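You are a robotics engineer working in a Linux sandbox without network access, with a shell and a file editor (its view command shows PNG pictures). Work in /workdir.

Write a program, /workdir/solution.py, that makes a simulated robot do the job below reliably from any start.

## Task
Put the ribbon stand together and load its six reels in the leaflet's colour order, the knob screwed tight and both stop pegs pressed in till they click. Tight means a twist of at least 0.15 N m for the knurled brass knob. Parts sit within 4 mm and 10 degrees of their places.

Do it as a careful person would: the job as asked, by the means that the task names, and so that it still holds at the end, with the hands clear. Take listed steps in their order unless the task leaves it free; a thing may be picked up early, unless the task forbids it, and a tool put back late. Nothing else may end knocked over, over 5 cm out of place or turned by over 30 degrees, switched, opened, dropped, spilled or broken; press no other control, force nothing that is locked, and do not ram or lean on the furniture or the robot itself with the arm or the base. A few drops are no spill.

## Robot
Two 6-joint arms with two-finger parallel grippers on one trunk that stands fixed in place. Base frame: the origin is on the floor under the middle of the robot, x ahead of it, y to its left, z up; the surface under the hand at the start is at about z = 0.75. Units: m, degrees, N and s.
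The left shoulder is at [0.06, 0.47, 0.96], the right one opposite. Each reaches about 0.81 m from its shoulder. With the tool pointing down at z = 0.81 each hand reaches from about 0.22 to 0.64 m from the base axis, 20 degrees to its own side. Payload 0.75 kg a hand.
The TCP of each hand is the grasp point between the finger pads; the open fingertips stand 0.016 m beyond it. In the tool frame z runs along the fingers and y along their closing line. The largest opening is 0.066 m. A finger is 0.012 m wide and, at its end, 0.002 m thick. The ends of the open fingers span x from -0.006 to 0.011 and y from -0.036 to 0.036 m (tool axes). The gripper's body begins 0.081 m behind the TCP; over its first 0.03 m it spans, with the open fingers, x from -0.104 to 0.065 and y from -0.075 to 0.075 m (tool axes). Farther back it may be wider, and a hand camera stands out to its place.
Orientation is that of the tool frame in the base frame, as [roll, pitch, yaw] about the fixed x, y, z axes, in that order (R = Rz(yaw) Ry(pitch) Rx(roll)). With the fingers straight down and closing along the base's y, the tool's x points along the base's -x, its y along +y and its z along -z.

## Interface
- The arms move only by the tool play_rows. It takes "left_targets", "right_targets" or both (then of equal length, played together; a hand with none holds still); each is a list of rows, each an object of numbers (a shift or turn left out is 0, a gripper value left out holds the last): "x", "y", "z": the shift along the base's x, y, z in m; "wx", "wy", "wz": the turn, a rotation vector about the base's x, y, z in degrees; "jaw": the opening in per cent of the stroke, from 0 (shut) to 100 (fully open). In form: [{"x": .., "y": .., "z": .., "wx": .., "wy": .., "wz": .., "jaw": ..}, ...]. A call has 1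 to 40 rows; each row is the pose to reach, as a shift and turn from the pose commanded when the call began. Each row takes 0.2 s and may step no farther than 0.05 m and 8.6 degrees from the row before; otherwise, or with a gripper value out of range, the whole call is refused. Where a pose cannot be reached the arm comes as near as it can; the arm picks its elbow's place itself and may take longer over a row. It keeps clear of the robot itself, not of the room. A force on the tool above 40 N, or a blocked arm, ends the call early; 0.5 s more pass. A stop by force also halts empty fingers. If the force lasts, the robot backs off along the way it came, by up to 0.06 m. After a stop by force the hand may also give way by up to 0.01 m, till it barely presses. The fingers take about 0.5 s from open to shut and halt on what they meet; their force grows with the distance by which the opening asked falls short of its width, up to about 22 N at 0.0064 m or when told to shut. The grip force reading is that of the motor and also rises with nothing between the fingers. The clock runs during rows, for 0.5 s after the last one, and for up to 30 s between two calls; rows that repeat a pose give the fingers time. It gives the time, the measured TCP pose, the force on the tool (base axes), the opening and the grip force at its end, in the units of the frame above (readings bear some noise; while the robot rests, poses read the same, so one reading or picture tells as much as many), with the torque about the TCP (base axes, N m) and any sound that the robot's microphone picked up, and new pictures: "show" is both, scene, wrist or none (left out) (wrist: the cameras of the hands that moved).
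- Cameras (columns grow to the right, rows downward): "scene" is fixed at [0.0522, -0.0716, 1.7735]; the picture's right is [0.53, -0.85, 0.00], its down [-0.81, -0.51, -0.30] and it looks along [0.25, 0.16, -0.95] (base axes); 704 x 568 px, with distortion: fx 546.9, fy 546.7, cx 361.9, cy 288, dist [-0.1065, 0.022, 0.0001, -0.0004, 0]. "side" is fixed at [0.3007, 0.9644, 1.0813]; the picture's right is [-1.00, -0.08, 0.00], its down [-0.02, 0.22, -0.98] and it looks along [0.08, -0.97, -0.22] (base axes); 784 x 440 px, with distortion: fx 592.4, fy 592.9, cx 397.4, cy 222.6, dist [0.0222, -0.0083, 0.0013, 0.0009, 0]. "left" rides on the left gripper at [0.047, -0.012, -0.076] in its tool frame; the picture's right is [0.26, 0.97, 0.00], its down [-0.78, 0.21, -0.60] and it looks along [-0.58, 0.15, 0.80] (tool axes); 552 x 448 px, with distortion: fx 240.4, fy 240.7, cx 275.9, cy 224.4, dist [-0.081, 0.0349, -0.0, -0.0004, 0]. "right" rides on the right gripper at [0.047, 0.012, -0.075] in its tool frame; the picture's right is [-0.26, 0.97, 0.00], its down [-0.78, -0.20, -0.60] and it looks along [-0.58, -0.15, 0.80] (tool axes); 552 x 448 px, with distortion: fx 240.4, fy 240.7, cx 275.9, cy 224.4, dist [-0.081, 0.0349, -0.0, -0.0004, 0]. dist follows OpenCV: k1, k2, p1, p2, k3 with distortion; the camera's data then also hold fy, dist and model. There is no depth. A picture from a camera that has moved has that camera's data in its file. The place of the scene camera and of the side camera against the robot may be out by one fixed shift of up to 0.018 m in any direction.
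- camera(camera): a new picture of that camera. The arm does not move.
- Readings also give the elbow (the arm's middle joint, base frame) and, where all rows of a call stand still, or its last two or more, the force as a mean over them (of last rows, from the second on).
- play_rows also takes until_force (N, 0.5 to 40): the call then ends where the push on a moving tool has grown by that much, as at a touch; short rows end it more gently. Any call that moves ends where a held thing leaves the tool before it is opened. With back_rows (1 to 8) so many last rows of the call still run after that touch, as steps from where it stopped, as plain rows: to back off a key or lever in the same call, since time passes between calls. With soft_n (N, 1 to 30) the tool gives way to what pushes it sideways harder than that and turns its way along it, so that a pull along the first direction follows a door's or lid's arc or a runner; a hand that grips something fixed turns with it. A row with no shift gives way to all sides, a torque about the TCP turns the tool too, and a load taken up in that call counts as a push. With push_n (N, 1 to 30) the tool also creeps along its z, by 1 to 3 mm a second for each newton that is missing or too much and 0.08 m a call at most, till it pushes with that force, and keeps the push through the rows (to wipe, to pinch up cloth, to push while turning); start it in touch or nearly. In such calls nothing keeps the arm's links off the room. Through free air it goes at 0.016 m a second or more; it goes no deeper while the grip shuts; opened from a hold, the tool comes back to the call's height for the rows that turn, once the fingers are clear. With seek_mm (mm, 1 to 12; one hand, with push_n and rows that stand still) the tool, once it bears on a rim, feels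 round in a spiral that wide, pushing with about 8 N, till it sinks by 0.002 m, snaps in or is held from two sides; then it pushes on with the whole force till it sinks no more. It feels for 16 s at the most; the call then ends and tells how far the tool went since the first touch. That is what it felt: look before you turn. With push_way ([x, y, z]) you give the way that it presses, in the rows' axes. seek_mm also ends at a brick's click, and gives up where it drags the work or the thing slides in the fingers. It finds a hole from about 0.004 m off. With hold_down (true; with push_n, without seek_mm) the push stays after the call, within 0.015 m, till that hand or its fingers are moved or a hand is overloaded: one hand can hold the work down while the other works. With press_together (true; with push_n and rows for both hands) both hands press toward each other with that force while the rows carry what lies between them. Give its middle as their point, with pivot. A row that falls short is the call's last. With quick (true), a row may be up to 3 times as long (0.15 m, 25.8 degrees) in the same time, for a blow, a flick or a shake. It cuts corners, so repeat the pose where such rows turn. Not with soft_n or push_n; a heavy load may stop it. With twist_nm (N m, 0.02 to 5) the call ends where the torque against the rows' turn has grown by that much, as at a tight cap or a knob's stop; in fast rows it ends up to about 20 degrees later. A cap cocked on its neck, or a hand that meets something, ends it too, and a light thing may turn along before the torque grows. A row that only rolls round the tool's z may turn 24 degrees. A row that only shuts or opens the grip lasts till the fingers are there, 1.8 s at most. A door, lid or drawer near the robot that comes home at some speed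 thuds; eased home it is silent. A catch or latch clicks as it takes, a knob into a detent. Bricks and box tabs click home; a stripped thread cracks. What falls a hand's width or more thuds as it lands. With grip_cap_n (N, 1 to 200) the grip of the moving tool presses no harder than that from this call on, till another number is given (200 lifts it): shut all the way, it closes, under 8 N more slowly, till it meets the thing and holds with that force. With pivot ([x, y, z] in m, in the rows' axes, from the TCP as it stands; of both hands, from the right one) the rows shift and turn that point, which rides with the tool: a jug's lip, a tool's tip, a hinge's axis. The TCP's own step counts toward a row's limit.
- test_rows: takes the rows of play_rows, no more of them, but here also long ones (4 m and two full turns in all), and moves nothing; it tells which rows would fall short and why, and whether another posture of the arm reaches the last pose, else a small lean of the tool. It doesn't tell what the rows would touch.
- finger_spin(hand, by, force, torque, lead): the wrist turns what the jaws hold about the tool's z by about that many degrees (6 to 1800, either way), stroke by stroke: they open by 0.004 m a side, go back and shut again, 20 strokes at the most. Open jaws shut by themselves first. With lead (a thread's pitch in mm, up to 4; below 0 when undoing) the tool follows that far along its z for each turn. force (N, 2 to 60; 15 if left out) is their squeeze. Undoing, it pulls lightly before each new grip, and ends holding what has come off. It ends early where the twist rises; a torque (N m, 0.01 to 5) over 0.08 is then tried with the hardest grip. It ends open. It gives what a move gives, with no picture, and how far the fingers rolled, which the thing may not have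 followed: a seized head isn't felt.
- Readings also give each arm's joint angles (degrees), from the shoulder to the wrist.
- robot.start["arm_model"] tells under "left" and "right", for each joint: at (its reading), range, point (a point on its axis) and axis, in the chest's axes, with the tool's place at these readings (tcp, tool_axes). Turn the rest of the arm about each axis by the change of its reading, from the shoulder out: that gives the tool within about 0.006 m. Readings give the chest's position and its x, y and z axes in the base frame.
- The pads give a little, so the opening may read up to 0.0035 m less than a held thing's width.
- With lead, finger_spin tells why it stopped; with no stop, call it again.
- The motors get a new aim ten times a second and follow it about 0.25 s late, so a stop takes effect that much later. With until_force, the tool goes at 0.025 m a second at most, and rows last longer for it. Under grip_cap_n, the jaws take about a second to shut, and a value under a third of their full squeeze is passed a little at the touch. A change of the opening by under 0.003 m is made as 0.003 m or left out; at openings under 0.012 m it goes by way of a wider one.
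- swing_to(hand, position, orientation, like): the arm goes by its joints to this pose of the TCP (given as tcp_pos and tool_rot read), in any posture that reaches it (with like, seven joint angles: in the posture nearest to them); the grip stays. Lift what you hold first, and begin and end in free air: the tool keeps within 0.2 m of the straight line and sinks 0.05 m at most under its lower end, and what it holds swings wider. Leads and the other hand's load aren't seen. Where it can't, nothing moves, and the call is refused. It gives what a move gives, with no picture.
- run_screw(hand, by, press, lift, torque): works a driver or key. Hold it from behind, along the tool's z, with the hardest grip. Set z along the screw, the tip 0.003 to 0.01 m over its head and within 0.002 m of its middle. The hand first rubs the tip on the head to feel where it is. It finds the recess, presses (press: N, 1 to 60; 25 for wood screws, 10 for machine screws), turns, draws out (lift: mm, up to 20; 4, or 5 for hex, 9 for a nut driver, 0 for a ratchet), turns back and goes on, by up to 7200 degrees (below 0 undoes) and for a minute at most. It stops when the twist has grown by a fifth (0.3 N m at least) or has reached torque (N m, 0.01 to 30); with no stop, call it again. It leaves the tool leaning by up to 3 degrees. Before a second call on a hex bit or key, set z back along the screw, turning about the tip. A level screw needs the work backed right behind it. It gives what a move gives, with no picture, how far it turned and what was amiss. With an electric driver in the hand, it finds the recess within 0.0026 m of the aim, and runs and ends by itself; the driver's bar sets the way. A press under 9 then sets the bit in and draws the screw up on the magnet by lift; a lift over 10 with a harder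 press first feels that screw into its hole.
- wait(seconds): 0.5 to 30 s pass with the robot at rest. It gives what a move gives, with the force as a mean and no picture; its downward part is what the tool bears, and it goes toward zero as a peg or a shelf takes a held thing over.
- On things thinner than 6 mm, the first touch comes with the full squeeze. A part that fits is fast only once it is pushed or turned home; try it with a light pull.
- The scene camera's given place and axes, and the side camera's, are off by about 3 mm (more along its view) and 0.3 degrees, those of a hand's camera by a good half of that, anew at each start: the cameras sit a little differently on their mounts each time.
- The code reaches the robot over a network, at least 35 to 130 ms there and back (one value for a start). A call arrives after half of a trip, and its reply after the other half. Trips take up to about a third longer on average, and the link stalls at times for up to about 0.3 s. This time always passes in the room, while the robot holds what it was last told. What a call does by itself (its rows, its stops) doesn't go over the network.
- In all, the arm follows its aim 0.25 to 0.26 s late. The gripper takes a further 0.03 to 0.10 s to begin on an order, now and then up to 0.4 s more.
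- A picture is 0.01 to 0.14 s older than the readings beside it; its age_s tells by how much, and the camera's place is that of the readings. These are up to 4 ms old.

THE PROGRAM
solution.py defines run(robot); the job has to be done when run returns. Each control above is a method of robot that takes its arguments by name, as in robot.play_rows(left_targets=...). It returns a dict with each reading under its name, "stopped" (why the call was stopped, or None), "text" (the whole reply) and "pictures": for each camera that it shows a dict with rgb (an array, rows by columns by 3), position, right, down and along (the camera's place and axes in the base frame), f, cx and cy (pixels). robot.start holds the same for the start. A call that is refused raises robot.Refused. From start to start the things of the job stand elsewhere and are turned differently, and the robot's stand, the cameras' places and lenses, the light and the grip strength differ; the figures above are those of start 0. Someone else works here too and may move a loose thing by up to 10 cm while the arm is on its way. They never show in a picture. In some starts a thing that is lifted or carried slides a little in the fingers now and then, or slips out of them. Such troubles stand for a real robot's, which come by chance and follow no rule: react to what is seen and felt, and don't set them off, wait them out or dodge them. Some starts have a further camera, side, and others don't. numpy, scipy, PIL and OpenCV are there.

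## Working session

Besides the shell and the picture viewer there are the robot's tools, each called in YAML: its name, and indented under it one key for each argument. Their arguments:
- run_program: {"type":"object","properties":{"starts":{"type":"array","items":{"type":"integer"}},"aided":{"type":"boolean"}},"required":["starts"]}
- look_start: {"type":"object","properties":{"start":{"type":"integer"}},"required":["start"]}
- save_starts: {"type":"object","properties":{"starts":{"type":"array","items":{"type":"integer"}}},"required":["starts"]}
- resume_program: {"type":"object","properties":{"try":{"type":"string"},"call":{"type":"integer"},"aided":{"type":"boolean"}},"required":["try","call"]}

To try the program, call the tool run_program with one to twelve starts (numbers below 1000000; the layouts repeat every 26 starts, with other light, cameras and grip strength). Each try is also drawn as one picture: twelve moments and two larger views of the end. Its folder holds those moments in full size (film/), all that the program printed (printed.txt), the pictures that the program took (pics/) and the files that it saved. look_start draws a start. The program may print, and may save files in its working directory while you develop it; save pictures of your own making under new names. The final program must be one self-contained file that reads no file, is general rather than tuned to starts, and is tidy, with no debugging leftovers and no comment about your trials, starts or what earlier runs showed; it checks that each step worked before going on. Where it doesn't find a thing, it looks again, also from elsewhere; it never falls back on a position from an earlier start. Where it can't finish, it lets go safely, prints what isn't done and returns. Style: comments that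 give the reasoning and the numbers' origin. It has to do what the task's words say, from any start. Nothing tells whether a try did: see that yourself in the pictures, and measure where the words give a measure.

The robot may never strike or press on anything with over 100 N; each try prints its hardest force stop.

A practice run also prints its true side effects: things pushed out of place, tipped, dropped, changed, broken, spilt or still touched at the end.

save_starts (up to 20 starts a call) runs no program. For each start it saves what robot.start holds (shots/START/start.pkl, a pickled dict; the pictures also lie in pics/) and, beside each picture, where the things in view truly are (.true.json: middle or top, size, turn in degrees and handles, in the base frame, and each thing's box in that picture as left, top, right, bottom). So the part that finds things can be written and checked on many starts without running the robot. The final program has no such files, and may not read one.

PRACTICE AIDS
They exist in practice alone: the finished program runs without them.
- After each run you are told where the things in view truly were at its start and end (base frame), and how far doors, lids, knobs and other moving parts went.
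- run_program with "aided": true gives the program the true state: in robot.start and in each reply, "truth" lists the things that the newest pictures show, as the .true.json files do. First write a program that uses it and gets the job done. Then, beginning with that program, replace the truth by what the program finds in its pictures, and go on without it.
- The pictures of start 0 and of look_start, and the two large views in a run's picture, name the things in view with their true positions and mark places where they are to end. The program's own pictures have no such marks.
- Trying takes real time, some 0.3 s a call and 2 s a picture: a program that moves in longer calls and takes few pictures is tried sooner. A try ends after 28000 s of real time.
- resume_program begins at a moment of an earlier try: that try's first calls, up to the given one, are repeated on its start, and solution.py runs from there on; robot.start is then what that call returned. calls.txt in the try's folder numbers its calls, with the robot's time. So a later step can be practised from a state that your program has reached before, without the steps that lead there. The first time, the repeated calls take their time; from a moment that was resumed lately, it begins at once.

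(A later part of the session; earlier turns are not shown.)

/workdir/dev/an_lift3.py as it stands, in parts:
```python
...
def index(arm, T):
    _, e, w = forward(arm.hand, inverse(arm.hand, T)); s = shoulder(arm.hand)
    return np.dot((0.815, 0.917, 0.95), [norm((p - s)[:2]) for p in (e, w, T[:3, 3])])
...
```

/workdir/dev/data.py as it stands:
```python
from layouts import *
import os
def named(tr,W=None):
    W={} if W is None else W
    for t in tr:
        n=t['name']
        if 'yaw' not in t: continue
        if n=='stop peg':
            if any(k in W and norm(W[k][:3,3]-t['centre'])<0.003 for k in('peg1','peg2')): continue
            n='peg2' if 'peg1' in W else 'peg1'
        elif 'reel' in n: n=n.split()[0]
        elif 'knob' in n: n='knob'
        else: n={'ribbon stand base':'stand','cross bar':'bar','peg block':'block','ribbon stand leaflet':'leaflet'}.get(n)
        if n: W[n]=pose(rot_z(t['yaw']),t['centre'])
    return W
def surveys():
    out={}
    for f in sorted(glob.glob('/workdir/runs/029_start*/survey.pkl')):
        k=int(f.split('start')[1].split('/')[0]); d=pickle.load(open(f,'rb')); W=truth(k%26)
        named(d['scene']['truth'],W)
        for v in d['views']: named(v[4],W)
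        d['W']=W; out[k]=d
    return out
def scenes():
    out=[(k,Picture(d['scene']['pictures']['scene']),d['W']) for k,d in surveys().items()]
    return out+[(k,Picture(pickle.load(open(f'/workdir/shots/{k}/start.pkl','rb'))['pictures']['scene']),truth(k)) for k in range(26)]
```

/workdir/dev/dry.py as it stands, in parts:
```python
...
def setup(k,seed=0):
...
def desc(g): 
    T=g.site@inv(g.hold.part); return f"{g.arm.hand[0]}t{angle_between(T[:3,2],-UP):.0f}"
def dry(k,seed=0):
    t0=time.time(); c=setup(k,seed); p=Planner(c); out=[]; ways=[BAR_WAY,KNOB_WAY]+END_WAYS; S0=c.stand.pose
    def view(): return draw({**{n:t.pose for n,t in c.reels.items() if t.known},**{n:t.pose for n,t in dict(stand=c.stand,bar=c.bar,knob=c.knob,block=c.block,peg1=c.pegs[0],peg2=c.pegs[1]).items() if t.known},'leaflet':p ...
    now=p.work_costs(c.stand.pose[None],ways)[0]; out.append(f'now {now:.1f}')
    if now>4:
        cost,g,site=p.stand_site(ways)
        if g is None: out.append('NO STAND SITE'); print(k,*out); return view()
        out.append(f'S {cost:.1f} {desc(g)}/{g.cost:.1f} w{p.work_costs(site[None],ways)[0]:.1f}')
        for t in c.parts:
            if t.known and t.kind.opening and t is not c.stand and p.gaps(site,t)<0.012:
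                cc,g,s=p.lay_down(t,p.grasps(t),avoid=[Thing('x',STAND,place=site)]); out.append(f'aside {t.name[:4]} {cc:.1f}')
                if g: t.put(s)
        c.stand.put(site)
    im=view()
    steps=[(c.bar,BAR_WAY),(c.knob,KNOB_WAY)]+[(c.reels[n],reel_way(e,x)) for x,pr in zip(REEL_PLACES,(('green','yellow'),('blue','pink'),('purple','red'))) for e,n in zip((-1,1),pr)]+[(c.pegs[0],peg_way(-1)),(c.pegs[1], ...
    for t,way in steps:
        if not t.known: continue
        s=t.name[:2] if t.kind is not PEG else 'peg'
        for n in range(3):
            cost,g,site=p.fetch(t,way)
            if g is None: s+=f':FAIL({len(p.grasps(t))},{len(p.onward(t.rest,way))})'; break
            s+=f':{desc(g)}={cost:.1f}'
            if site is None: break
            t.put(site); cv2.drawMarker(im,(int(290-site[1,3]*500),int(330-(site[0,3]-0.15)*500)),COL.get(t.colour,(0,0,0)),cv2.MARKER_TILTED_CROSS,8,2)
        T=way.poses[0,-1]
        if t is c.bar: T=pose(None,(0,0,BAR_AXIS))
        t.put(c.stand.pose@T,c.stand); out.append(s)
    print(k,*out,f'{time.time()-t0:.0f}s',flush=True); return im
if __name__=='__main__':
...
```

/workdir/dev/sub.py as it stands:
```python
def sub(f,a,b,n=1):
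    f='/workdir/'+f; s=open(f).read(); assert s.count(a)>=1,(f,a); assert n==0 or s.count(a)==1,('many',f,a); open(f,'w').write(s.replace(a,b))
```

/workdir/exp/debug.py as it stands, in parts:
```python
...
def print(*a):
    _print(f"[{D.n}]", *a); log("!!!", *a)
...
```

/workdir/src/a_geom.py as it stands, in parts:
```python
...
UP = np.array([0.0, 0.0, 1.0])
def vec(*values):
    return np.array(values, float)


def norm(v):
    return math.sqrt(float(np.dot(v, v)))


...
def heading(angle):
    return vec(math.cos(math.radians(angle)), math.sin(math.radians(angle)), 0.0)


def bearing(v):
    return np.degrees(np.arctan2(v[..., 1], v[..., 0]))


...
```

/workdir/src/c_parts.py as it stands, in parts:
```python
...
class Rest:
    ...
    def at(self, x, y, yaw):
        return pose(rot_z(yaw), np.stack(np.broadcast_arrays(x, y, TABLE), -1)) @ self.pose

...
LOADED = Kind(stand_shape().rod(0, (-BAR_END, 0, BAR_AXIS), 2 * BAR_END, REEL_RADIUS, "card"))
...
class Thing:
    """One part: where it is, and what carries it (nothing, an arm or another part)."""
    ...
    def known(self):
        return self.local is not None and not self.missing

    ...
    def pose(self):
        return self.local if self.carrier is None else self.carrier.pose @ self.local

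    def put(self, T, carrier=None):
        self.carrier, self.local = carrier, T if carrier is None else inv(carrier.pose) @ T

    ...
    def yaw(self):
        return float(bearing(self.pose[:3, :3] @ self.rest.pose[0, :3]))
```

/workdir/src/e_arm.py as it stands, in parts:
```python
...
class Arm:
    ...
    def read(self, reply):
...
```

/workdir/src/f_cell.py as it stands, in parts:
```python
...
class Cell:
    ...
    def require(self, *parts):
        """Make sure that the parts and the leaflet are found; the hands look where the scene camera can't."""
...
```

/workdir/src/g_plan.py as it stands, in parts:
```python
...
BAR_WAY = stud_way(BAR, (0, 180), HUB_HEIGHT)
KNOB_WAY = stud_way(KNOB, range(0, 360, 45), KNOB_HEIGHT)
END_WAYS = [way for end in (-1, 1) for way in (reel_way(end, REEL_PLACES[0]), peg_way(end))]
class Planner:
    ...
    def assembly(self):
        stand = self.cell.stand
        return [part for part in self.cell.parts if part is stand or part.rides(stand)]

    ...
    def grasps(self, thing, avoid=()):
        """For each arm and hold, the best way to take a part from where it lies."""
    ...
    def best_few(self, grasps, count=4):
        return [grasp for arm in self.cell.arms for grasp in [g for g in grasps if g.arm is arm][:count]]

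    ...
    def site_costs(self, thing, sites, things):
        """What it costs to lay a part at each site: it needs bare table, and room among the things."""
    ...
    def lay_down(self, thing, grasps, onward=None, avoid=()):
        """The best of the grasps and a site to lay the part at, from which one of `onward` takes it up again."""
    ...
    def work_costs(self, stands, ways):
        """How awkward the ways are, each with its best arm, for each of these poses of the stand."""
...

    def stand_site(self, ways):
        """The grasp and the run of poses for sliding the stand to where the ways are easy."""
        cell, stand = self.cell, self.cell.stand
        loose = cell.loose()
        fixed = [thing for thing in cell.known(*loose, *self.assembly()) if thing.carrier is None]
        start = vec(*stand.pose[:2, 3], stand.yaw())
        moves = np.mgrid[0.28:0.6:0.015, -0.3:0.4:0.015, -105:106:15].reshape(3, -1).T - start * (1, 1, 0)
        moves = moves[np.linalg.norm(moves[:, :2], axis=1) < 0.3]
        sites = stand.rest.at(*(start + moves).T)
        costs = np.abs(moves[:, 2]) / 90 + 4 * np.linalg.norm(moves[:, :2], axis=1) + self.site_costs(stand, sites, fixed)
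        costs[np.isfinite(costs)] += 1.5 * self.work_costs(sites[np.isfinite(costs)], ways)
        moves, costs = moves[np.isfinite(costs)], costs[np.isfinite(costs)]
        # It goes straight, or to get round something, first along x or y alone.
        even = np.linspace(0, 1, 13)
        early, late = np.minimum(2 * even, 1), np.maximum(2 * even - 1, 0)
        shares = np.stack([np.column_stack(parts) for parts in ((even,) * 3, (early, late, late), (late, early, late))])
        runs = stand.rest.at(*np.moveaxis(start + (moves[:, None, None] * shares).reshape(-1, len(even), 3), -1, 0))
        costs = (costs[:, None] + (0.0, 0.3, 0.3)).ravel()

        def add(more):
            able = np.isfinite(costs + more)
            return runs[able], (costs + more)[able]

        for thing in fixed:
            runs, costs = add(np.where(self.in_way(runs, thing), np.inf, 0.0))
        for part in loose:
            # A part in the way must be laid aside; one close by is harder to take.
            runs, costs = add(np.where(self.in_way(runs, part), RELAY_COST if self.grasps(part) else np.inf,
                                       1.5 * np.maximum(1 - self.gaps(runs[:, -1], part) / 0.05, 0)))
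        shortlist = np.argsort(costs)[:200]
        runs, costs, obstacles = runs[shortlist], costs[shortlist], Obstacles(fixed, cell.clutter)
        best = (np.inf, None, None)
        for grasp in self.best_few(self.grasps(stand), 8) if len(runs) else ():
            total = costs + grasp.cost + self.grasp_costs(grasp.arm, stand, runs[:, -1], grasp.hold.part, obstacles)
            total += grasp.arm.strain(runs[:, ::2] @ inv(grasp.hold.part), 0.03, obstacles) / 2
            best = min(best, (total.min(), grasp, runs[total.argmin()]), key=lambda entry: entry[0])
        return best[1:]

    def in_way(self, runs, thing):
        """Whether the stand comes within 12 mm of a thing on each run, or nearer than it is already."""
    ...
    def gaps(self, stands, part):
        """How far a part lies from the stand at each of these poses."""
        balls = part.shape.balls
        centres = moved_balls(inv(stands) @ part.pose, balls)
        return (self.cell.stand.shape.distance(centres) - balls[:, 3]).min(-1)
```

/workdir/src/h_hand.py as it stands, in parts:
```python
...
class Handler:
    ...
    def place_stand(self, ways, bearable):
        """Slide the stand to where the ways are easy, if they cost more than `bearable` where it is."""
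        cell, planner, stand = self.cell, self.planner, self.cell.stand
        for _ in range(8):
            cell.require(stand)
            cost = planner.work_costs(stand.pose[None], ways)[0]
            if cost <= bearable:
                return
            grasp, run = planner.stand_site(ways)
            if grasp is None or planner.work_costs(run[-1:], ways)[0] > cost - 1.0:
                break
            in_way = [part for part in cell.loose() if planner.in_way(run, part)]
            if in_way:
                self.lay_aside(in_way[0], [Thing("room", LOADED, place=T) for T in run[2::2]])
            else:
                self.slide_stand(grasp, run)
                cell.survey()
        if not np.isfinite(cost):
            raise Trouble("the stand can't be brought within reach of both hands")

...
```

```bash
cd /workdir; cat src/e_arm.py
```

```text
# ---------------------------------------------------------------------------
# Keeping clear: the arm as balls among the things' shapes.
# ---------------------------------------------------------------------------
class Trouble(Exception):
    """A step did not work; the caller may look again and retry."""


class Refusal(Trouble):
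    """The robot would not take a call; nothing has moved."""


class Obstacles:
    """Things to keep clear of, and a map of how far each cell of the table lies from unknown clutter."""

    def __init__(self, things, clutter):
        self.bodies, self.clutter = [(thing.shape, thing.pose) for thing in things], clutter

    def clearance(self, centres, radii):
        """The room round each ball, counted up to 5 cm."""
        points, radii = centres.reshape(-1, 3), np.broadcast_to(radii, centres.shape[:-1]).ravel()
        room = np.full(len(points), 0.05)
        for shape, T in self.bodies:
            near = np.flatnonzero(np.linalg.norm(points - T[:3, 3], axis=1) < shape.size + 0.05 + radii)
            room[near] = np.minimum(room[near], shape.distance(apply(inv(T), points[near])) - radii[near])
        return room.reshape(centres.shape[:-1])

    def crowding(self, centres, radii):
        """How deep each ball is in the clutter, if that is 5 cm high."""
        above = np.maximum(centres[..., 2] - TABLE - 0.05, 0)
        return np.maximum(radii + 0.005 - np.hypot(self.clutter[cell_of(centres)], above), 0)


# The robot refuses to come nearer to its own platform than this box.
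PLATFORM = Kind(Shape().box((-0.2, -0.6, 0.0), (0.187, 0.6, 0.842), "steel", edges=False))

FINGER_BALLS = np.array([(0.004, 0.002, 0.012, 0.004), (0.004, 0.003, 0.003, 0.007), (0.003, 0.006, -0.011, 0.011),
                         (0.009, 0.012, -0.028, 0.011), (-0.006, 0.012, -0.028, 0.011),
                         (0.016, 0.014, -0.052, 0.017), (-0.008, 0.014, -0.052, 0.017), (0.0, 0.014, -0.072, 0.02)])


def gripper_balls(hand, width):
    """Fingers, rail, body, wrist, the small camera (+x) and the big bracket (-x), in tool axes."""
    fingers = [np.column_stack([on_finger(FINGER_BALLS[:, :3], sign, width), FINGER_BALLS[:, 3]]) for sign in (-1, 1)]
    lens = -0.012 * SIDE[hand]
    body = [(0.0, y, -0.098, 0.021) for y in (-0.057, -0.028, 0.0, 0.028, 0.057)] + [
        (-0.005, -0.02, -0.125, 0.033), (-0.005, 0.02, -0.125, 0.033), (-0.005, 0, -0.16, 0.036), (0, 0, -0.2, 0.045),
        (0.052, lens, -0.082, 0.015), (0.033, lens, -0.088, 0.009), (-0.045, 0, -0.135, 0.018),
        (-0.087, -0.009, -0.116, 0.02), (-0.087, 0.009, -0.116, 0.02), (-0.07, 0, -0.135, 0.024)]
    return np.vstack(fingers + [body])


def moved_balls(T, balls):
    """The centres of balls carried by one pose or many."""
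    return balls[:, :3] @ np.swapaxes(T[..., :3, :3], -1, -2) + T[..., None, :3, 3]


# ---------------------------------------------------------------------------
# One arm. Its joints read true but for a fixed offset each, which the pictures reveal;
# all poses here are true ones.
# ---------------------------------------------------------------------------
STROKE = 0.066
GRIP = vec(0.004, 0.0, 0.012)     # the middle of the pads' ends, in tool axes
FOREARM_BALLS = np.array([(0.15, 0.047), (0.3, 0.04), (0.5, 0.025), (0.7, 0.03), (1.0, 0.045)])  # share, radius
STIFFNESS = vec(160, 223, 365, 60, 130, 60)     # N m a radian: the force readings against each joint's lag
PARKED = vec(-20, -15, 100, 0, 85, 0)     # swung out to its own side, out of the scene camera's view of the parts


class Arm:
    def __init__(self, cell, hand, start):
        self.cell, self.hand = cell, hand
        self.offset = np.zeros(6)
        self.table = None       # the table's colour in this hand's camera
        self.way_out = None     # the pose in free air that the hand can go straight back to from its work
        self.read(start)
        # `aim` is the posture last commanded; `bias` is how far the dead bands' edges lie off their usual place.
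        self.bias = np.zeros((2, 6))
        self.aim = self.q + self.band(self.q).mean(0)
        self.given_mount = inv(forward(hand, self.q)[0]) @ Picture(start["pictures"][hand]).place
        self.mount = self.given_mount

    def read(self, reply):
        self.width = reply[self.hand + "_grip_width"]
        self.torque = np.array(reply[self.hand + "_wrist_torque"], float)
        self.q = np.delete(np.array(reply[self.hand + "_joint angles"], float), 2)
        turn = Rotation.from_euler("xyz", reply[self.hand + "_tool_rot"], degrees=True).as_matrix()
        # The angles read to 0.1 degree (1 mm at the hand), the pose to 0.1 mm: take the angles from it.
        q = inverse(self.hand, pose(turn, reply[self.hand + "_tcp_pos"]))
        if np.abs(q - self.q).max() < 3.0:
            self.q = q

    def tool(self, q=None):
        return forward(self.hand, (self.q if q is None else q) + self.offset)[0]

    @property
    def pose(self):
        return self.tool()

    def margins(self, T):
        """The readings at which the tool is at T, and how far each lies inside its range.

        Under 15 degrees of wrist bend the robot might flip the wrist; a nearly straight elbow
        (at 11 degrees) can't be steered outward.
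        """
        q = wrap(inverse(self.hand, T) - self.offset)
        low = np.maximum(JOINT_LOW, (-180, -180, 18 - self.offset[2], -180, 11, -180))
        return q, np.minimum(q - low, JOINT_HIGH - q)

    def posture(self, T, margin=2.0):
        q, margins = self.margins(T)
        return q if margins.min() > margin else None

    def balls(self, q, width, load=np.zeros((0, 4))):
        """Centres and radii: the fingers first, then the gripper, its load and the forearm."""
        T, elbow, wrist = forward(self.hand, q + self.offset)
        hand = np.vstack([gripper_balls(self.hand, width), load])
        forearm = wrist[..., None, :] + FOREARM_BALLS[:, :1] * (elbow - wrist)[..., None, :]
        return np.concatenate([moved_balls(T, hand), forearm], -2), np.concatenate([hand[:, 3], FOREARM_BALLS[:, 1]])

    def off_platform(self, q, width):
        """The room to the platform as the robot reckons it, which is without the offsets."""
        centres, radii = self.balls(q - self.offset, width)
        return (PLATFORM.shape.distance(centres) - radii).min(-1)

    def strain(self, runs, width, obstacles):
        """How awkward each run of tool poses is, from 0 up; infinite where it can't be done.

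        A joint within 25 degrees of its end costs up to 2, and so does a gap of under 15 mm.
        """
        q, margins = self.margins(runs)
        # The last 10 degrees of the elbow give only 5 mm of reach; they are kept for corrections.
        margins = margins.min(-2) - (0, 0, 10, 0, 3, 0)
        cost = 2 * (np.maximum(1 - margins / 25, 0) ** 2).sum(-1) + 0.3 * ((q[..., 3::2] / (120, 180)) ** 2).sum(-1).max(-1)
        cost[(margins.min(-1) < 4) | (np.ptp(q, axis=-2).max(-1) > 90)] = np.inf
        able = np.isfinite(cost)
        centres, radii = self.balls(q[able], width)
        over_table = (centres[..., 2] - radii - TABLE)[..., 2 * len(FINGER_BALLS):]
        room = np.minimum(obstacles.clearance(centres, radii).min((1, 2)), over_table.min((1, 2)))
        room = np.minimum(room, self.off_platform(q[able], width).min(1))
        cost[able] += np.where(room > 0.001, 2 * np.maximum(1 - room / 0.015, 0) ** 2, np.inf)
        cost[able] += 300 * obstacles.crowding(centres, radii).max((1, 2))
        return cost

    def band(self, q):
        """Command minus reading (degrees) at which each joint starts to turn down and up.

        The joints are springs with dry friction. At the shoulder, sag and friction grow
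        with how far out the elbow and the wrist are; the figures are from small test moves.
        """
        _, elbow, wrist = forward(self.hand, q)
        out_elbow, out_wrist = (norm((p - shoulder(self.hand))[:2]) for p in (elbow, wrist))
        return self.bias + np.array([(-0.14, -0.4 - 4.7 * out_wrist, -0.78, -0.18, -0.28, -0.2),
                                     (0.14, 0.15 - 2.4 * out_elbow, 0.18, 0.22, 0.20, 0.22)])

    def aims(self, postures):
        """The commands that lead the joints through these postures, each dead band taken up."""
        q, slack, commands = self.q.copy(), self.aim - self.q, []
        for goal in postures:
            low, high = self.band(goal)
            moves = np.abs(goal - q) > 0.1
            slack = np.clip(np.where(moves, np.where(goal > q, high, low), slack), low, high)
            q = np.where(moves, goal, q)
            commands.append(q + slack)
        return commands

    def play(self, commands, jaw=None, **options):
        """One call of rows through the commanded postures."""
        start = forward(self.hand, self.aim)[0]
        rows = []
        for command in commands:
            T = forward(self.hand, command)[0]
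            values = np.concatenate([T[:3, 3] - start[:3, 3], rotvec(T[:3, :3] @ start[:3, :3].T)])
            rows.append(dict(zip(("x", "y", "z", "wx", "wy", "wz"), map(float, values))))
            if jaw is not None:
                rows[-1]["jaw"] = float(np.clip(100 * jaw / STROKE, 0, 100))
        reply = self.cell.call("play_rows", **{self.hand + "_targets": rows}, **options)
        self.aim = commands[-1]
        if reply["stopped"]:
            self.relax()
        return reply

    def swing(self, command):
        """Command a posture outright. Rows leave each joint some 0.2 degrees off its aim, this 0.05."""
        T = forward(self.hand, command)[0]
        angles = Rotation.from_matrix(T[:3, :3]).as_euler("xyz", degrees=True)
        try:
            reply = self.cell.call("swing_to", hand=self.hand, position=T[:3, 3].tolist(),
                                   orientation=angles.tolist(), like=np.insert(command, 2, 0.0).tolist())
        except Refusal:
            return self.play([command] * 2)
        self.aim = command
        if reply["stopped"]:
            self.aim = self.q + self.band(self.q).mean(0)
            raise Trouble(f"the {self.hand} arm was stopped: {reply['stopped']}")
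        return reply

    def relax(self):
        """Command the present posture, so that the arm bears on nothing."""
        self.swing(self.q + self.band(self.q).mean(0))

    def follow(self, postures, jaw=None, rest=1, **options):
        """Go through the postures, a row each, and stand for `rest` more rows."""
        commands = []
        for command in self.aims(postures):
            last = commands[-1] if commands else self.aim
            distance, angle = gap(forward(self.hand, last)[0], forward(self.hand, command)[0])
            parts = int(max(distance / 0.045, angle / 8.0)) + 1
            commands += [last + (command - last) * (k + 1) / parts for k in range(parts)]
        commands += [commands[-1]] * rest
        # A row's turn is counted from the call's start, so no call may turn the tool half a turn.
        for first in range(0, len(commands), 21):
            reply = self.play(commands[first:first + 21], jaw, **options)
            if reply["stopped"]:
                raise Trouble(f"the {self.hand} arm was stopped: {reply['stopped']}")
        return reply

    def line(self, A, B, step, margin=1.0):
        """Postures along the straight way from pose A to pose B, or None if it leaves the arm's range."""
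        distance, angle = gap(A, B)
        count = int(max(distance / step, angle / 4.0)) + 1
        postures = [self.posture(between(A, B, (k + 1) / count), margin) for k in range(count)]
        if any(q is None for q in postures) or any(np.abs(a - b).max() > 60 for a, b in zip(postures, postures[1:])):
            return None
        return postures

    def glide(self, T, step=0.008, **options):
        """Go straight to T, `step` m a row."""
        postures = self.line(self.tool(), T, step)
        if postures is None or np.abs(postures[0] - self.q).max() > 60:
            raise Trouble(f"the {self.hand} arm can't go straight to its goal")
        return self.follow(postures, **options)

    def jacobian(self, q, tip):
        """How far tool point `tip` goes (m) and the tool turns (degrees) for a degree of each joint."""
        now, probes = self.tool(q), [self.tool(q + 0.01 * d) for d in np.eye(6)]
        return np.array([np.concatenate([apply(P, tip) - apply(now, tip), rotvec(P[:3, :3] @ now[:3, :3].T)])
                         for P in probes]).T / 0.01

    def stroke(self, T, tip, way):
        """A joint step that takes tool point `tip` 4 mm along `way` and turns every joint by a sure amount.

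        A joint that hardly turns may rest anywhere in its dead band, so the tool may tilt
        by a degree about the tip to give each joint something to do.
        """
        J = self.jacobian(self.posture(T, 0.0), tip)
        turns = np.random.default_rng(0).normal(0, 1, (400, 3))
        turns /= np.linalg.norm(turns, axis=1)[:, None]
        steps = np.linalg.solve(J, np.column_stack([np.tile(0.004 * way, (400, 1)), turns]).T).T
        return steps[np.argmax((np.abs(steps[:, :5]) / (0.15, 0.25, 0.3, 0.45, 0.35)).min(1))]

    def settle(self, T, tip=GRIP, way=-UP, within=0.0005, along=0.0015, tries=5):
        """Bring tool point `tip` to its place at pose T, to `within` across `way` and `along` along it.

        The arm backs off 5 mm and comes in along `way`. Friction then holds every joint back
        by the same amount each time (to 0.25 mm at the hand), so each miss corrects the next run.
        """
        if self.posture(T, 1.0) is None:
            raise Trouble(f"the {self.hand} arm can't reach its goal")
        step = self.stroke(T, tip, way)
        if gap(self.tool(), T)[0] > 0.008 or gap(self.tool(), T)[1] > 4.0:
            self.glide(shifted(T, -0.005 * way), rest=0)
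        for attempt in range(tries):
            q = self.posture(T, 0.0)
            low, high = self.band(q)
            self.swing(q - 1.3 * step + np.where(step > 0, low, high))
            self.swing(q + np.where(step > 0, high, low))
            self.bias[(step > 0).astype(int), np.arange(6)] += (0.9 if attempt == 0 else 0.6) * (q - self.q)
            self.bias = np.clip(self.bias, -1.5, 1.5)
            miss = apply(T, tip) - apply(self.tool(), tip)
            if norm(np.cross(miss, way)) < within and abs(miss @ way) < along:
                return True
        return False

    def feel(self, T, tip, depth):
        """Settle at T and go on down in the same stroke, 2 mm at a time; tells whether `tip` met something within `depth`."""
        self.settle(T, tip, within=0.0003)
        step, heights = self.stroke(T, tip, -UP) / 2, [apply(self.pose, tip)[2]]
        while heights[-1] > apply(T, tip)[2] - depth:
            self.swing(self.aim + step)
            heights.append(apply(self.pose, tip)[2])
            # A joint may stick for one step in free air, but not for two; these press with about 3 N.
            if len(heights) > 2 and heights[-3] - heights[-1] < 0.0014:
                return True
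        return False

    def press(self, tip, force):
        """Bear straight down on what tool point `tip` touches, and give how far that went.

        Sent straight down, the springy arm would push sideways with 0.7 of its force and slide off.
        So each joint is wound up by its own share of the force, and by half of its friction.
        """
        before, torques = apply(self.pose, tip), -force * np.degrees(self.jacobian(self.q, tip)[2])
        low, high = self.band(self.q)
        self.swing(self.q + np.degrees(torques / STIFFNESS) + (low + high) / 2 + np.tanh(torques) * (high - low) / 4)
        return apply(self.pose, tip) - before

    def set_jaw(self, width, rows=3, **options):
        return self.play([self.aim] * rows, jaw=width, **options)

    def roll(self, angle, step, **options):
        """Turn the last joint alone by `angle`, `step` degrees a row; a stop ends it."""
        count = math.ceil(abs(angle) / step)
        commands = [self.aim + vec(0, 0, 0, 0, 0, angle * (k + 1) / count) for k in range(count)]
        for first in range(0, count, int(170 / step)):
            reply = self.play(commands[first:first + int(170 / step)], **options)
            if reply["stopped"]:
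                break
        return reply

    def withdraw(self):
        way_out, self.way_out = self.way_out, None
        for share in (1.0, 0.6, 0.3) if way_out is not None else ():
            if self.line(self.pose, between(self.pose, way_out, share), 0.008):
                return self.glide(between(self.pose, way_out, share))

    def route(self, goal, obstacles, width, load):
        """Postures that lead to the goal posture with 15 mm of room, or as much as the two ends have."""
        def room(postures):
            centres, radii = self.balls(np.array(postures), width, load)
            least = np.minimum(obstacles.clearance(centres, radii), centres[..., 2] - radii - TABLE - 0.015).min(-1)
            return np.minimum(least, self.off_platform(np.array(postures), width))

        def clear(corners):
            postures = []
            for a, b in zip(corners, corners[1:]):
                count = int(max(np.abs(b - a)[:3].sum() / 2.0, np.abs(b - a)[3:].sum() / 6.0)) + 1
                postures += [a + (b - a) * (k + 1) / count for k in range(count)]
            ramp = 0.001 * np.arange(len(postures))
            return np.all(room(postures) > np.minimum(np.minimum(ends[0] + ramp, ends[1] + ramp[::-1]), 0.015))

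        def raised(q, lift):
            # Drawing the shoulder back lifts the hand; the wrist makes up for it.
            return np.clip(q + (0, -lift, 0, 0, lift * math.cos(math.radians(q[3])), 0),
                           np.maximum(JOINT_LOW + 5, (-180, -180, 25, -180, 15, -180)), JOINT_HIGH - 5)

        def options():
            straight = self.line(self.tool(), self.tool(goal), 0.02) if len(load) else None
            if straight and np.abs(straight[0] - self.q).max() < 30:
                yield straight[:-1]
            for a, b in ((0, 0), (8, 0), (0, 8), (8, 8), (16, 0), (0, 16), (16, 8), (8, 16), (16, 16), (25, 25)):
                yield [raised(self.q, a)] * (a > 0) + [raised(goal, b)] * (b > 0)
            generator = np.random.default_rng(0)
            for _ in range(400):
                yield [raised(q + generator.normal(0, 1, 6) * (10, 0, 12, 12, 12, 15), generator.uniform(5, 35))
                       for q in (self.q, goal)]

        ends = room([self.q, goal]) - 0.002
        for vias in options():
            if clear([self.q] + vias + [goal]):
                return [self.q] + vias + [goal]
        raise Trouble(f"the {self.hand} arm finds no free way")

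    def travel(self, goal, obstacles, load, jaw=None):
        """Go to a posture round the obstacles, easing in at the end."""
        corners = self.route(goal, obstacles, max(self.width, jaw or 0.0), load)
        postures = []
        for a, b in zip(corners, corners[1:]):
            length = max(np.abs(b - a) / (5.0, 5.0, 7.0, 7.0, 8.0, 12.0))
            count = int(max(length, gap(self.tool(a), self.tool(b))[1] / 7.0)) + 1
            shares = (np.arange(count) + 1) / count
            if b is goal:
                shares = np.concatenate([shares[:-1], 1 - vec(0.4, 0.1, 0) / count])
            postures += [a + (b - a) * share for share in shares]
        self.bias *= 0.5
        self.follow(postures, jaw)
        if np.abs(self.q - goal).max() > 8.0:
            raise Trouble(f"the {self.hand} arm did not get where it was sent")

    def look(self):
        """A picture of the hand's camera, with its true place and the fingers masked."""
        picture = Picture(self.cell.call("camera", camera=self.hand)["pictures"][self.hand])
        picture.q, picture.opening = self.q, self.width
        return self.place(picture)

    def place(self, picture):
        picture.place, picture.table = self.tool(picture.q) @ self.mount, self.table
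        picture.hidden = finger_mask(picture, self.mount, picture.opening)
        return picture

    def find_mount(self, pictures):
        """Where the camera truly sits, from the open fingers' outline; it may be 8 mm out along its view."""
        outline, spread = finger_outline(self.width), vec(0.05, 0.05, 0.05, 0.003, 0.003, 0.005)
        # The lightest of all views has the fingers on a light ground; cutting off the dark tones
        # wipes out the edges between their own faces.
        lightest = np.max([picture.rgb for picture in pictures], axis=0)
        flat = pictures[0].showing(np.maximum(lightest, 0.5 * np.percentile(lightest, 75)))
        rough = max((fit_shape(flat, outline, inv(shifted(self.given_mount, (0, y, z))), spread, (10, 7, 4, 3),
                               prior=inv(self.given_mount))
                     for y in (-0.003, 0.0, 0.003) for z in (-0.005, 0.0, 0.005)), key=lambda fit: fit.share)
        fits = [fit_shape(picture.showing(picture.rgb), outline, rough.X, spread, (2, 2), prior=inv(self.given_mount))
                for picture in pictures]
        places = [inv(fit.X)[:3, 3] for fit in fits if fit.share > 0.7]
        if places:
            self.mount = pose(self.given_mount[:3, :3], np.median(places, axis=0))
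        return bool(places)
```

```bash
cd /workdir/dev; cat > dbg1.py <<'E'
src = open("dry.py").read(); exec(src[:src.index("def dry(")])
k=int(sys.argv[1]); c = setup(k, 0); p = Planner(c); ways = [BAR_WAY, KNOB_WAY] + END_WAYS
for t in c.known(): print(t.name, (t.pose[:3,3]*1000).round(), round(float(bearing(t.pose[:3,0]))))
print([ (desc(g), round(g.cost,1)) for g in p.grasps(c.stand)])
cell, stand = c, c.stand
loose = cell.loose()
fixed = [thing for thing in cell.known(*loose, *p.assembly()) if thing.carrier is None]
start = vec(*stand.pose[:2, 3], stand.yaw())
moves = np.mgrid[0.28:0.6:0.015, -0.3:0.4:0.015, -105:106:15].reshape(3, -1).T - start * (1, 1, 0)
sites = stand.rest.at(*(start + moves).T)
costs = p.site_costs(stand, sites, fixed)
ok=np.isfinite(costs); print(ok.sum())
w=np.full(len(costs),np.inf); w[ok]=p.work_costs(sites[ok], ways)
good=np.isfinite(w); print(good.sum())
for i in np.argsort(w+4*np.linalg.norm(moves[:,:2],axis=1))[:25]: print((start+moves[i])*(1000,1000,1), round(w[i],1), round(costs[i],1))
E
python3 dbg1.py 1; ls ../shots/1/pics
```

```text
platform [0. 0. 0.] 0
leaflet [715.  28. 760.] -88
stand [582. -17. 750.] -179
purple reel [516. 188. 762.] -119
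blue reel [457.  92. 762.] 121
green reel [ 436. -115.  762.] 6
yellow reel [661. 303. 762.] 151
pink reel [ 496. -229.  762.] -49
red reel [ 643. -157.  762.] 50
cross bar [365.   1. 758.] -96
spare block [450. -25. 758.] -90
knob [ 530. -110.  758.] -127
stop peg [ 559. -178.  756.] 0
stop peg [552.  86. 756.] 0
[('rt60', np.float64(1.4)), ('rt72', np.float64(1.8)), ('rt60', np.float64(1.8)), ('rt72', np.float64(2.4)), ('rt45', np.float64(2.4)), ('rt45', np.float64(2.6)), ('rt80', np.float64(2.8))]
3973
564
[ 430.  135. -269.] 0.8 0.6
[430. 135. -89.] 0.8 0.6
[445. 135. -89.] 0.9 0.6
[ 445.  135. -269.] 0.9 0.6
[415. 135. -89.] 0.8 0.6
[ 415.  135. -269.] 0.8 0.6
[ 460.  135. -269.] 1.0 0.6
[460. 135. -89.] 1.0 0.6
[400. 135. -89.] 0.8 0.6
[ 400.  135. -269.] 0.8 0.6
[415. 150. -89.] 0.8 0.3
[ 415.  150. -269.] 0.8 0.3
[370. -45. -89.] 0.9 1.9
[ 370.  -45. -269.] 0.9 1.9
[ 430.  150. -269.] 0.9 0.3
[430. 150. -89.] 0.9 0.3
[370. -60. -89.] 0.9 1.9
[ 370.  -60. -269.] 0.9 1.9
[ 370.   45. -269.] 0.9 1.9
[370.  45. -89.] 0.9 1.9
[ 370.   60. -269.] 0.9 1.9
[370.  60. -89.] 0.9 1.9
[400. 150. -89.] 0.8 0.3
[ 400.  150. -269.] 0.8 0.3
[ 370.  -75. -269.] 0.9 1.9
000_left.json
000_left.png
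000_left.true.json
000_right.json
000_right.png
000_right.true.json
000_scene.json
000_scene.png
000_scene.true.json
000_side.json
000_side.png
000_side.true.json
```

View /workdir/shots/1/pics/000_scene.png

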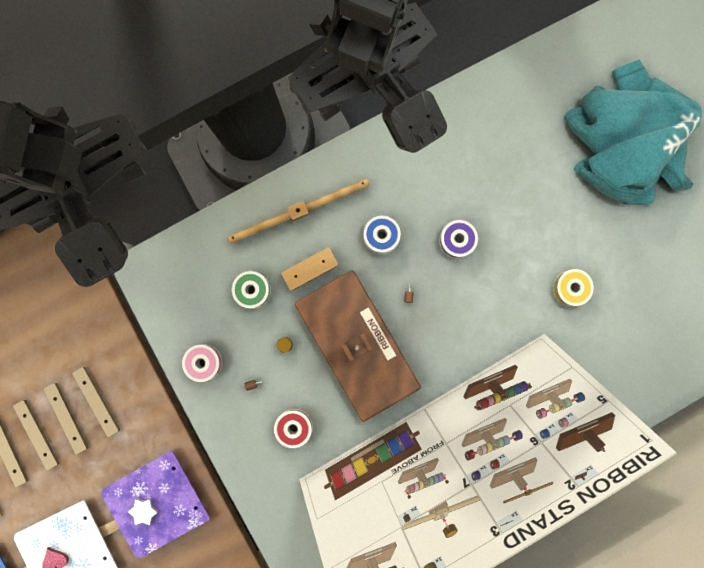

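```bash
cd /workdir/dev; cat > ed.py <<'E'
from sub import sub
sub('g_plan.py','''    def stand_site(self, ways):
        """The grasp and the run of poses for sliding the stand to where the ways are easy."""
        cell, stand = self.cell, self.cell.stand
        loose = cell.loose()
        fixed = [thing for thing in cell.known(*loose, *self.assembly()) if thing.carrier is None]
        start = vec(*stand.pose[:2, 3], stand.yaw())
        moves = np.mgrid[0.28:0.6:0.015, -0.3:0.4:0.015, -105:106:15].reshape(3, -1).T - start * (1, 1, 0)
        moves = moves[np.linalg.norm(moves[:, :2], axis=1) < 0.3]
''','''    def stand_site(self, ways):
        """The grasp and the run of poses for sliding the stand to where the ways are easy, or a first stage of that."""
        stand, here = self.cell.stand, self.cell.stand.pose
        goals = np.mgrid[0.28:0.6:0.015, -0.3:0.4:0.015, -105:106:15].reshape(3, -1).T
        best = self.slide(goals - here[:3, 3] * (1, 1, 0), ways)
        for length, way in product((0.06, 0.12), range(0, 360, 45)) if best[1] is None else ():
            cost, grasp, run = self.slide(length * heading(way) + np.outer((-30, 0, 30), UP), [])
            if grasp is not None:
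                stand.put(run[-1])
                cost += self.slide(goals - run[-1, :3, 3] * (1, 1, 0), ways)[0]
                stand.put(here)
                best = min(best, (cost, grasp, run), key=lambda entry: entry[0])
        return best[1:]

    def slide(self, moves, ways):
        """The cost, the grasp and the run for the best of these moves (x, y, turn) of the stand."""
        cell, stand = self.cell, self.cell.stand
        loose = cell.loose()
        fixed = [thing for thing in cell.known(*loose, *self.assembly()) if thing.carrier is None]
        start = vec(*stand.pose[:2, 3], stand.yaw())
        moves = moves[np.linalg.norm(moves[:, :2], axis=1) < 0.3]
''')
sub('g_plan.py','''            best = min(best, (total.min(), grasp, runs[total.argmin()]), key=lambda entry: entry[0])
        return best[1:]
''','''            best = min(best, (total.min(), grasp, runs[total.argmin()]), key=lambda entry: entry[0])
        return best
''')
sub('h_hand.py','''        for _ in range(8):
            cell.require(stand)''','''        for _ in range(12):
            cell.require(stand)''')
E
cat sub.py; python3 ed.py; cat > dry_slide.py <<'E'
src = open("dry.py").read(); exec(src[:src.index("def dry(")])
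ims = []; ks = list(eval(sys.argv[1])); seed = int(sys.argv[2]) if len(sys.argv) > 2 else 0
for k in ks:
    c = setup(k, seed); p = Planner(c); ways = [BAR_WAY, KNOB_WAY] + END_WAYS
    for it in range(12):
        t0 = time.time(); S0 = c.stand.pose
        now = p.work_costs(S0[None], ways)[0]
        if now <= 4: break
        g, run = p.stand_site(ways)
        if g is None: print(k, "NONE", now, (S0[:2, 3] * 1000).round(), round(c.stand.yaw())); break
        if p.work_costs(run[-1:], ways)[0] > now - 1: print(k, "stays", now); break
        inw = [t for t in c.loose() if p.in_way(run, t)]
        if inw:
            t = inw[0]; cc, gg, s = p.lay_down(t, p.grasps(t), avoid=[Thing("room", LOADED, place=T) for T in run[2::2]])
            if gg is None: print(k, "CANT MOVE", t.name); break
            print(k, "  aside", t.name, f"{cc:.1f}", flush=True); t.put(s); continue
        print(k, (S0[:2, 3] * 1000).round(), round(c.stand.yaw()), (run[6][:2, 3] * 1000).round(), "->", (run[-1][:2, 3] * 1000).round(), round(float(bearing(run[-1][:3, 0]))), desc(g), f"w{p.work_costs(run[-1:], ways)[0]:.1f} blk {p.gaps(run, c.block).min()*1000:.0f}", f"{time.time()-t0:.0f}s", flush=True)
        c.stand.put(run[-1])
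E
timeout 550 python3 dry_slide.py "[1]"
```

```text
def sub(f,a,b,n=1):
    f='/workdir/'+f; s=open(f).read(); assert s.count(a)>=1,(f,a); assert n==0 or s.count(a)==1,('many',f,a); open(f,'w').write(s.replace(a,b))
1 NONE inf [582. -17.] -179Traceback (most recent call last):
  File "/workdir/dev/ed.py", line 2, in <module>
    sub('g_plan.py','''    def stand_site(self, ways):
    ~~~^^^^^^^^^^^^^^^^^^^^^^^^^^^^^^^^^^^^^^^^^^^^^^^
            """The grasp and the run of poses for sliding the stand to where the ways are easy."""
            ^^^^^^^^^^^^^^^^^^^^^^^^^^^^^^^^^^^^^^^^^^^^^^^^^^^^^^^^^^^^^^^^^^^^^^^^^^^^^^^^^^^^^^
    ...<26 lines>...
            moves = moves[np.linalg.norm(moves[:, :2], axis=1) < 0.3]
            ^^^^^^^^^^^^^^^^^^^^^^^^^^^^^^^^^^^^^^^^^^^^^^^^^^^^^^^^^
    ''')
    ^^^^
  File "/workdir/dev/sub.py", line 2, in sub
    f='/workdir/'+f; s=open(f).read(); assert s.count(a)>=1,(f,a); assert n==0 or s.count(a)==1,('many',f,a); open(f,'w').write(s.replace(a,b))
                       ~~~~^^^
FileNotFoundError: [Errno 2] No such file or directory: '/workdir/g_plan.py'
```

```bash
cd /workdir/dev; sed -i "s#sub('g_plan#sub('src/g_plan#; s#sub('h_hand#sub('src/h_hand#" ed.py; python3 ed.py; timeout 550 python3 dry_slide.py "[1]"
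```

```text
1   aside pink reel 0.5
1   aside red reel 3.7
1   aside knob 1.2
1   aside stop peg 0.8
1 [582. -17.] -179 [582. -77.] -> [ 582. -137.] -179 rt60 winf blk 17 10s
1   aside green reel 2.5
1 CANT MOVE pink reel
```

```bash
cd /workdir/dev; grep -n "STAND" ../src/c_parts.py; cat > dbg1.py <<'E'
src = open("dry.py").read(); exec(src[:src.index("def dry(")])
k=int(sys.argv[1]); c = setup(k, 0); p = Planner(c); ways = [BAR_WAY, KNOB_WAY] + END_WAYS
stand, here = c.stand, c.stand.pose
goals = np.mgrid[0.28:0.6:0.015, -0.3:0.4:0.015, -105:106:15].reshape(3, -1).T
for length, way in product((0.03, 0.06, 0.09, 0.12), range(0, 360, 45)):
    cost, grasp, run = p.slide(length * heading(way) + np.outer((-30, 0, 30), UP), [])
    if grasp is not None:
        stand.put(run[-1]); c2, g2, r2 = p.slide(goals - run[-1, :3, 3] * (1, 1, 0), ways)
        print(length, way, round(cost,1), desc(grasp), (run[-1][:2,3]*1000).round(), round(stand.yaw()), [(desc(g), round(g.cost,1)) for g in p.best_few(p.grasps(stand),2)], '|', round(c2,1), g2 and (desc(g2), (r2[-1][:2,3]*1000).round(), round(float(bearing(r2[-1][:3,0])))))
        stand.put(here)
E
python3 dbg1.py 1
```

```text
170:STAND = Kind(stand_shape(), [
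0.03 270 7.0 rt60 [582. -47.] -179 [('rt45', np.float64(0.7)), ('rt60', np.float64(1.0))] | inf None
0.03 315 7.3 rt60 [603. -38.] -179 [('rt60', np.float64(1.3)), ('rt72', np.float64(1.7))] | inf None
0.06 90 9.8 rt72 [582.  43.] -149 [('lt45', np.float64(0.5)), ('lt45', np.float64(1.3)), ('rt72', np.float64(3.2)), ('rt80', np.float64(3.3))] | inf None
0.06 270 9.5 rt60 [582. -77.] -179 [('rt45', np.float64(0.5)), ('rt60', np.float64(0.9))] | inf None
0.09 90 12.2 rt60 [582.  73.] -149 [('lt30', np.float64(0.4)), ('lt45', np.float64(0.5)), ('rt60', np.float64(3.5)), ('rt72', np.float64(3.5))] | 11.4 ('lt30', array([490., 165.]), -104)
0.09 270 11.9 rt60 [ 582. -107.] -179 [('rt45', np.float64(0.4)), ('rt45', np.float64(0.5))] | inf None
0.12 270 14.0 rt60 [ 582. -137.] -179 [('rt45', np.float64(0.3)), ('rt45', np.float64(0.5))] | 14.7 ('rt30', array([ 385., -120.]), 106)
```

```bash
cd /workdir/dev; sed -i 's/product((0.06, 0.12), range(0, 360, 45))/product((0.05, 0.075, 0.1, 0.125), range(0, 360, 45))/' ../src/g_plan.py; (for s in 0 1; do python3 dry_slide.py "[1]" $s; echo; done > /tmp/a1.txt &  for s in 2 3; do python3 dry_slide.py "[1]" $s; echo; done > /tmp/a2.txt; wait); cat /tmp/a1.txt /tmp/a2.txt; sed -n 150,242p ../src/c_parts.py
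```

```text
1   aside stop peg 0.7
1 [582. -17.] -179 [582.  20.] -> [582.  58.] -149 rt72 winf blk 15 30s
1   aside purple reel 0.4
1   aside blue reel 0.6
1 [582.  58.] -149 [536. 104.] -> [490. 150.] -104 lt30 w1.9 blk 17 4s

1   aside stop peg 0.8
1 [582. -17.] -179 [582.  20.] -> [582.  58.] -149 rt60 winf blk 15 28s
1   aside purple reel 0.4
1   aside blue reel 0.6
1 [582.  58.] -149 [528. 104.] -> [475. 150.] -104 lt30 w1.5 blk 13 2s

1   aside stop peg 0.8
1 [582. -17.] -179 [582.  20.] -> [582.  58.] -149 rt72 winf blk 15 28s
1   aside purple reel 0.4
1   aside blue reel 0.6
1 [582.  58.] -149 [536. 104.] -> [490. 150.] -104 lt30 w1.9 blk 17 4s

1   aside stop peg 0.8
1 [582. -17.] -179 [582.  20.] -> [582.  58.] -149 rt60 winf blk 15 29s
1   aside purple reel 0.4
1   aside blue reel 0.6
1 [582.  58.] -149 [528. 104.] -> [475. 150.] -104 lt30 w1.7 blk 13 3s

    def taken(self, directions, tilts, lowest, final=False, cost=0.0, lean=0.0, across=0.004, height=None):
        """Add holds, the earlier tilts preferred, whose fingertips stay `lowest` above the table.

        The part's middle (or its point at `height`) lies at tool x = `across`, at most 8 mm into the fingers.
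        """
        point = self.pose[:3, 3] if height is None else vec(0, 0, height)
        for direction, (rank, tilt) in product(directions, enumerate(tilts)):
            R = tool_turn(direction, tilt, lean)
            dip = min((FINGER_BLADE[:2, 0] - across) * R[2, 0])
            depth = max(0.008, FINGER_BLADE[0, 2] + (point[2] + dip - lowest) / R[2, 2])
            tool = pose(R, point - R @ (across, 0, depth))
            self.holds.append(Hold(inv(tool) @ self.pose, cost + 0.15 * rank, final))
        return self


# `widths` are the openings that a good grip reads, `opening` is the one to approach with,
# and `share` is the least share of its edges that a picture must show to count.
Kind = namedtuple("Kind", "shape rests widths opening share", defaults=([None], None, None, 0.4))

# The camera or its bracket meets the table at tilts past 48 and -42 degrees.
STAND = Kind(stand_shape(), [
    Rest(None, 0.0, (0.2, 0.1, PLATE_TOP), turns=(0, 180))
    .taken((90, -90), (45, 30, 60, 72, -45, -60, -72, 80), 0, height=0.095)
    .taken((0, 180), (45, 30, 60, 72, -45, -60, -72, 80), 0, height=0.095, cost=0.3)
    .taken((90, -90), (72, 60, -72), 0, height=0.065, cost=1.0)], (0.020, 0.036), 0.06, 0.35)

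# The fingertips must stay above the post's cheeks, which reach 6 mm up the hub.
BAR = Kind(bar_shape(), [
    Rest(None, HUB_HEIGHT / 2, (0.226, 0.012, 0.012), spins=(0, 180))
    .taken((0,), (0, 12, -12, 24, -24, 36, -36), 0.0075, True)
    .taken((0,), (0, 12, -12, 24, -24), 0.005, cost=0.5, lean=14)
    .taken((0,), (0, 12, -12, 24, -24), 0.005, cost=0.5, lean=-14)], (0.016, 0.024), 0.032, 0.4)

# The knob is screwed by rolling the wrist, so it is taken upright, the fingertips well above the hub.
KNOB = Kind(knob_shape(), [
    Rest(None, KNOB_HEIGHT / 2, (0.02, 0.02, 0.014), spins=ALL_ROUND)
    .taken((0,), (0,), 0.006, True)
    .taken((0,), (0, 15, 30, -15, 42, -30), 0.003)], (0.0185, 0.024), 0.042, 0.45)

# Reels and pegs go on with the tool turned by a right angle and the camera on top. The more
# they were tilted when taken, the higher the arm then stays above the table.
REEL = Kind(reel_shape(), [
    Rest(None, REEL_WIDTH / 2, (0.042, 0.042, REEL_WIDTH), spins=ALL_ROUND)
    .taken((0,), (28, 20, 36), 0.0028, True)
    .taken((0,), (0, -20, 43, -34), 0.0028, cost=0.2)], (0.049, 0.056), 0.066, 0.5)

PEG = Kind(peg_shape(), [
    Rest(LYING, PEG_RADIUS, (0.014, 0.014, 0.008), turns=tuple(range(0, 360, 30)))
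    .taken((0,), (20, 28, 12, 36), 0.0024, True, across=0.0045)
    .taken((0, 180), (20, 0, 32, -20, 43, -34), 0.0024, cost=0.2, across=0.0045)
    .taken((25, -25, 155, -155), (20, 32, 43), 0.0024, cost=3.0, across=0.0045)], (0.009, 0.021), 0.028, 0.4)

# The room that the stand takes once it is loaded.
LOADED = Kind(stand_shape().rod(0, (-BAR_END, 0, BAR_AXIS), 2 * BAR_END, REEL_RADIUS, "card"))

BLOCK = Kind(block_shape(), [Rest(None, 0.008, (0.08, 0.03, 0.016), spins=(0, 180))])


class Thing:
    """One part: where it is, and what carries it (nothing, an arm or another part)."""

    def __init__(self, name, kind, colour=None, place=None):
        self.name, self.kind, self.shape, self.colour = name, kind, kind.shape, colour
        self.rest, self.carrier, self.local = kind.rests[0], None, place
        self.missing = False
        self.askew = False      # it may have turned in the fingers, and has to be taken anew
        self.firm = False       # it has its final place on the stand, and that has been measured

    @property
    def known(self):
        return self.local is not None and not self.missing

    @property
    def pose(self):
        return self.local if self.carrier is None else self.carrier.pose @ self.local

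    def put(self, T, carrier=None):
        self.carrier, self.local = carrier, T if carrier is None else inv(carrier.pose) @ T

    def lose(self):
        self.carrier, self.local, self.missing, self.firm = None, self.pose, True, False

    def rides(self, carrier):
        return self.carrier is carrier or (isinstance(self.carrier, Thing) and self.carrier.rides(carrier))

    def levelled(self, T, pivot=(0, 0, 0)):
        """T turned about its own point `pivot` till it lies as the part rests."""
        return turned(T, turn_onto(T[:3, :3] @ self.rest.pose[2, :3], UP), pivot)

    def yaw(self):
        return float(bearing(self.pose[:3, :3] @ self.rest.pose[0, :3]))
```

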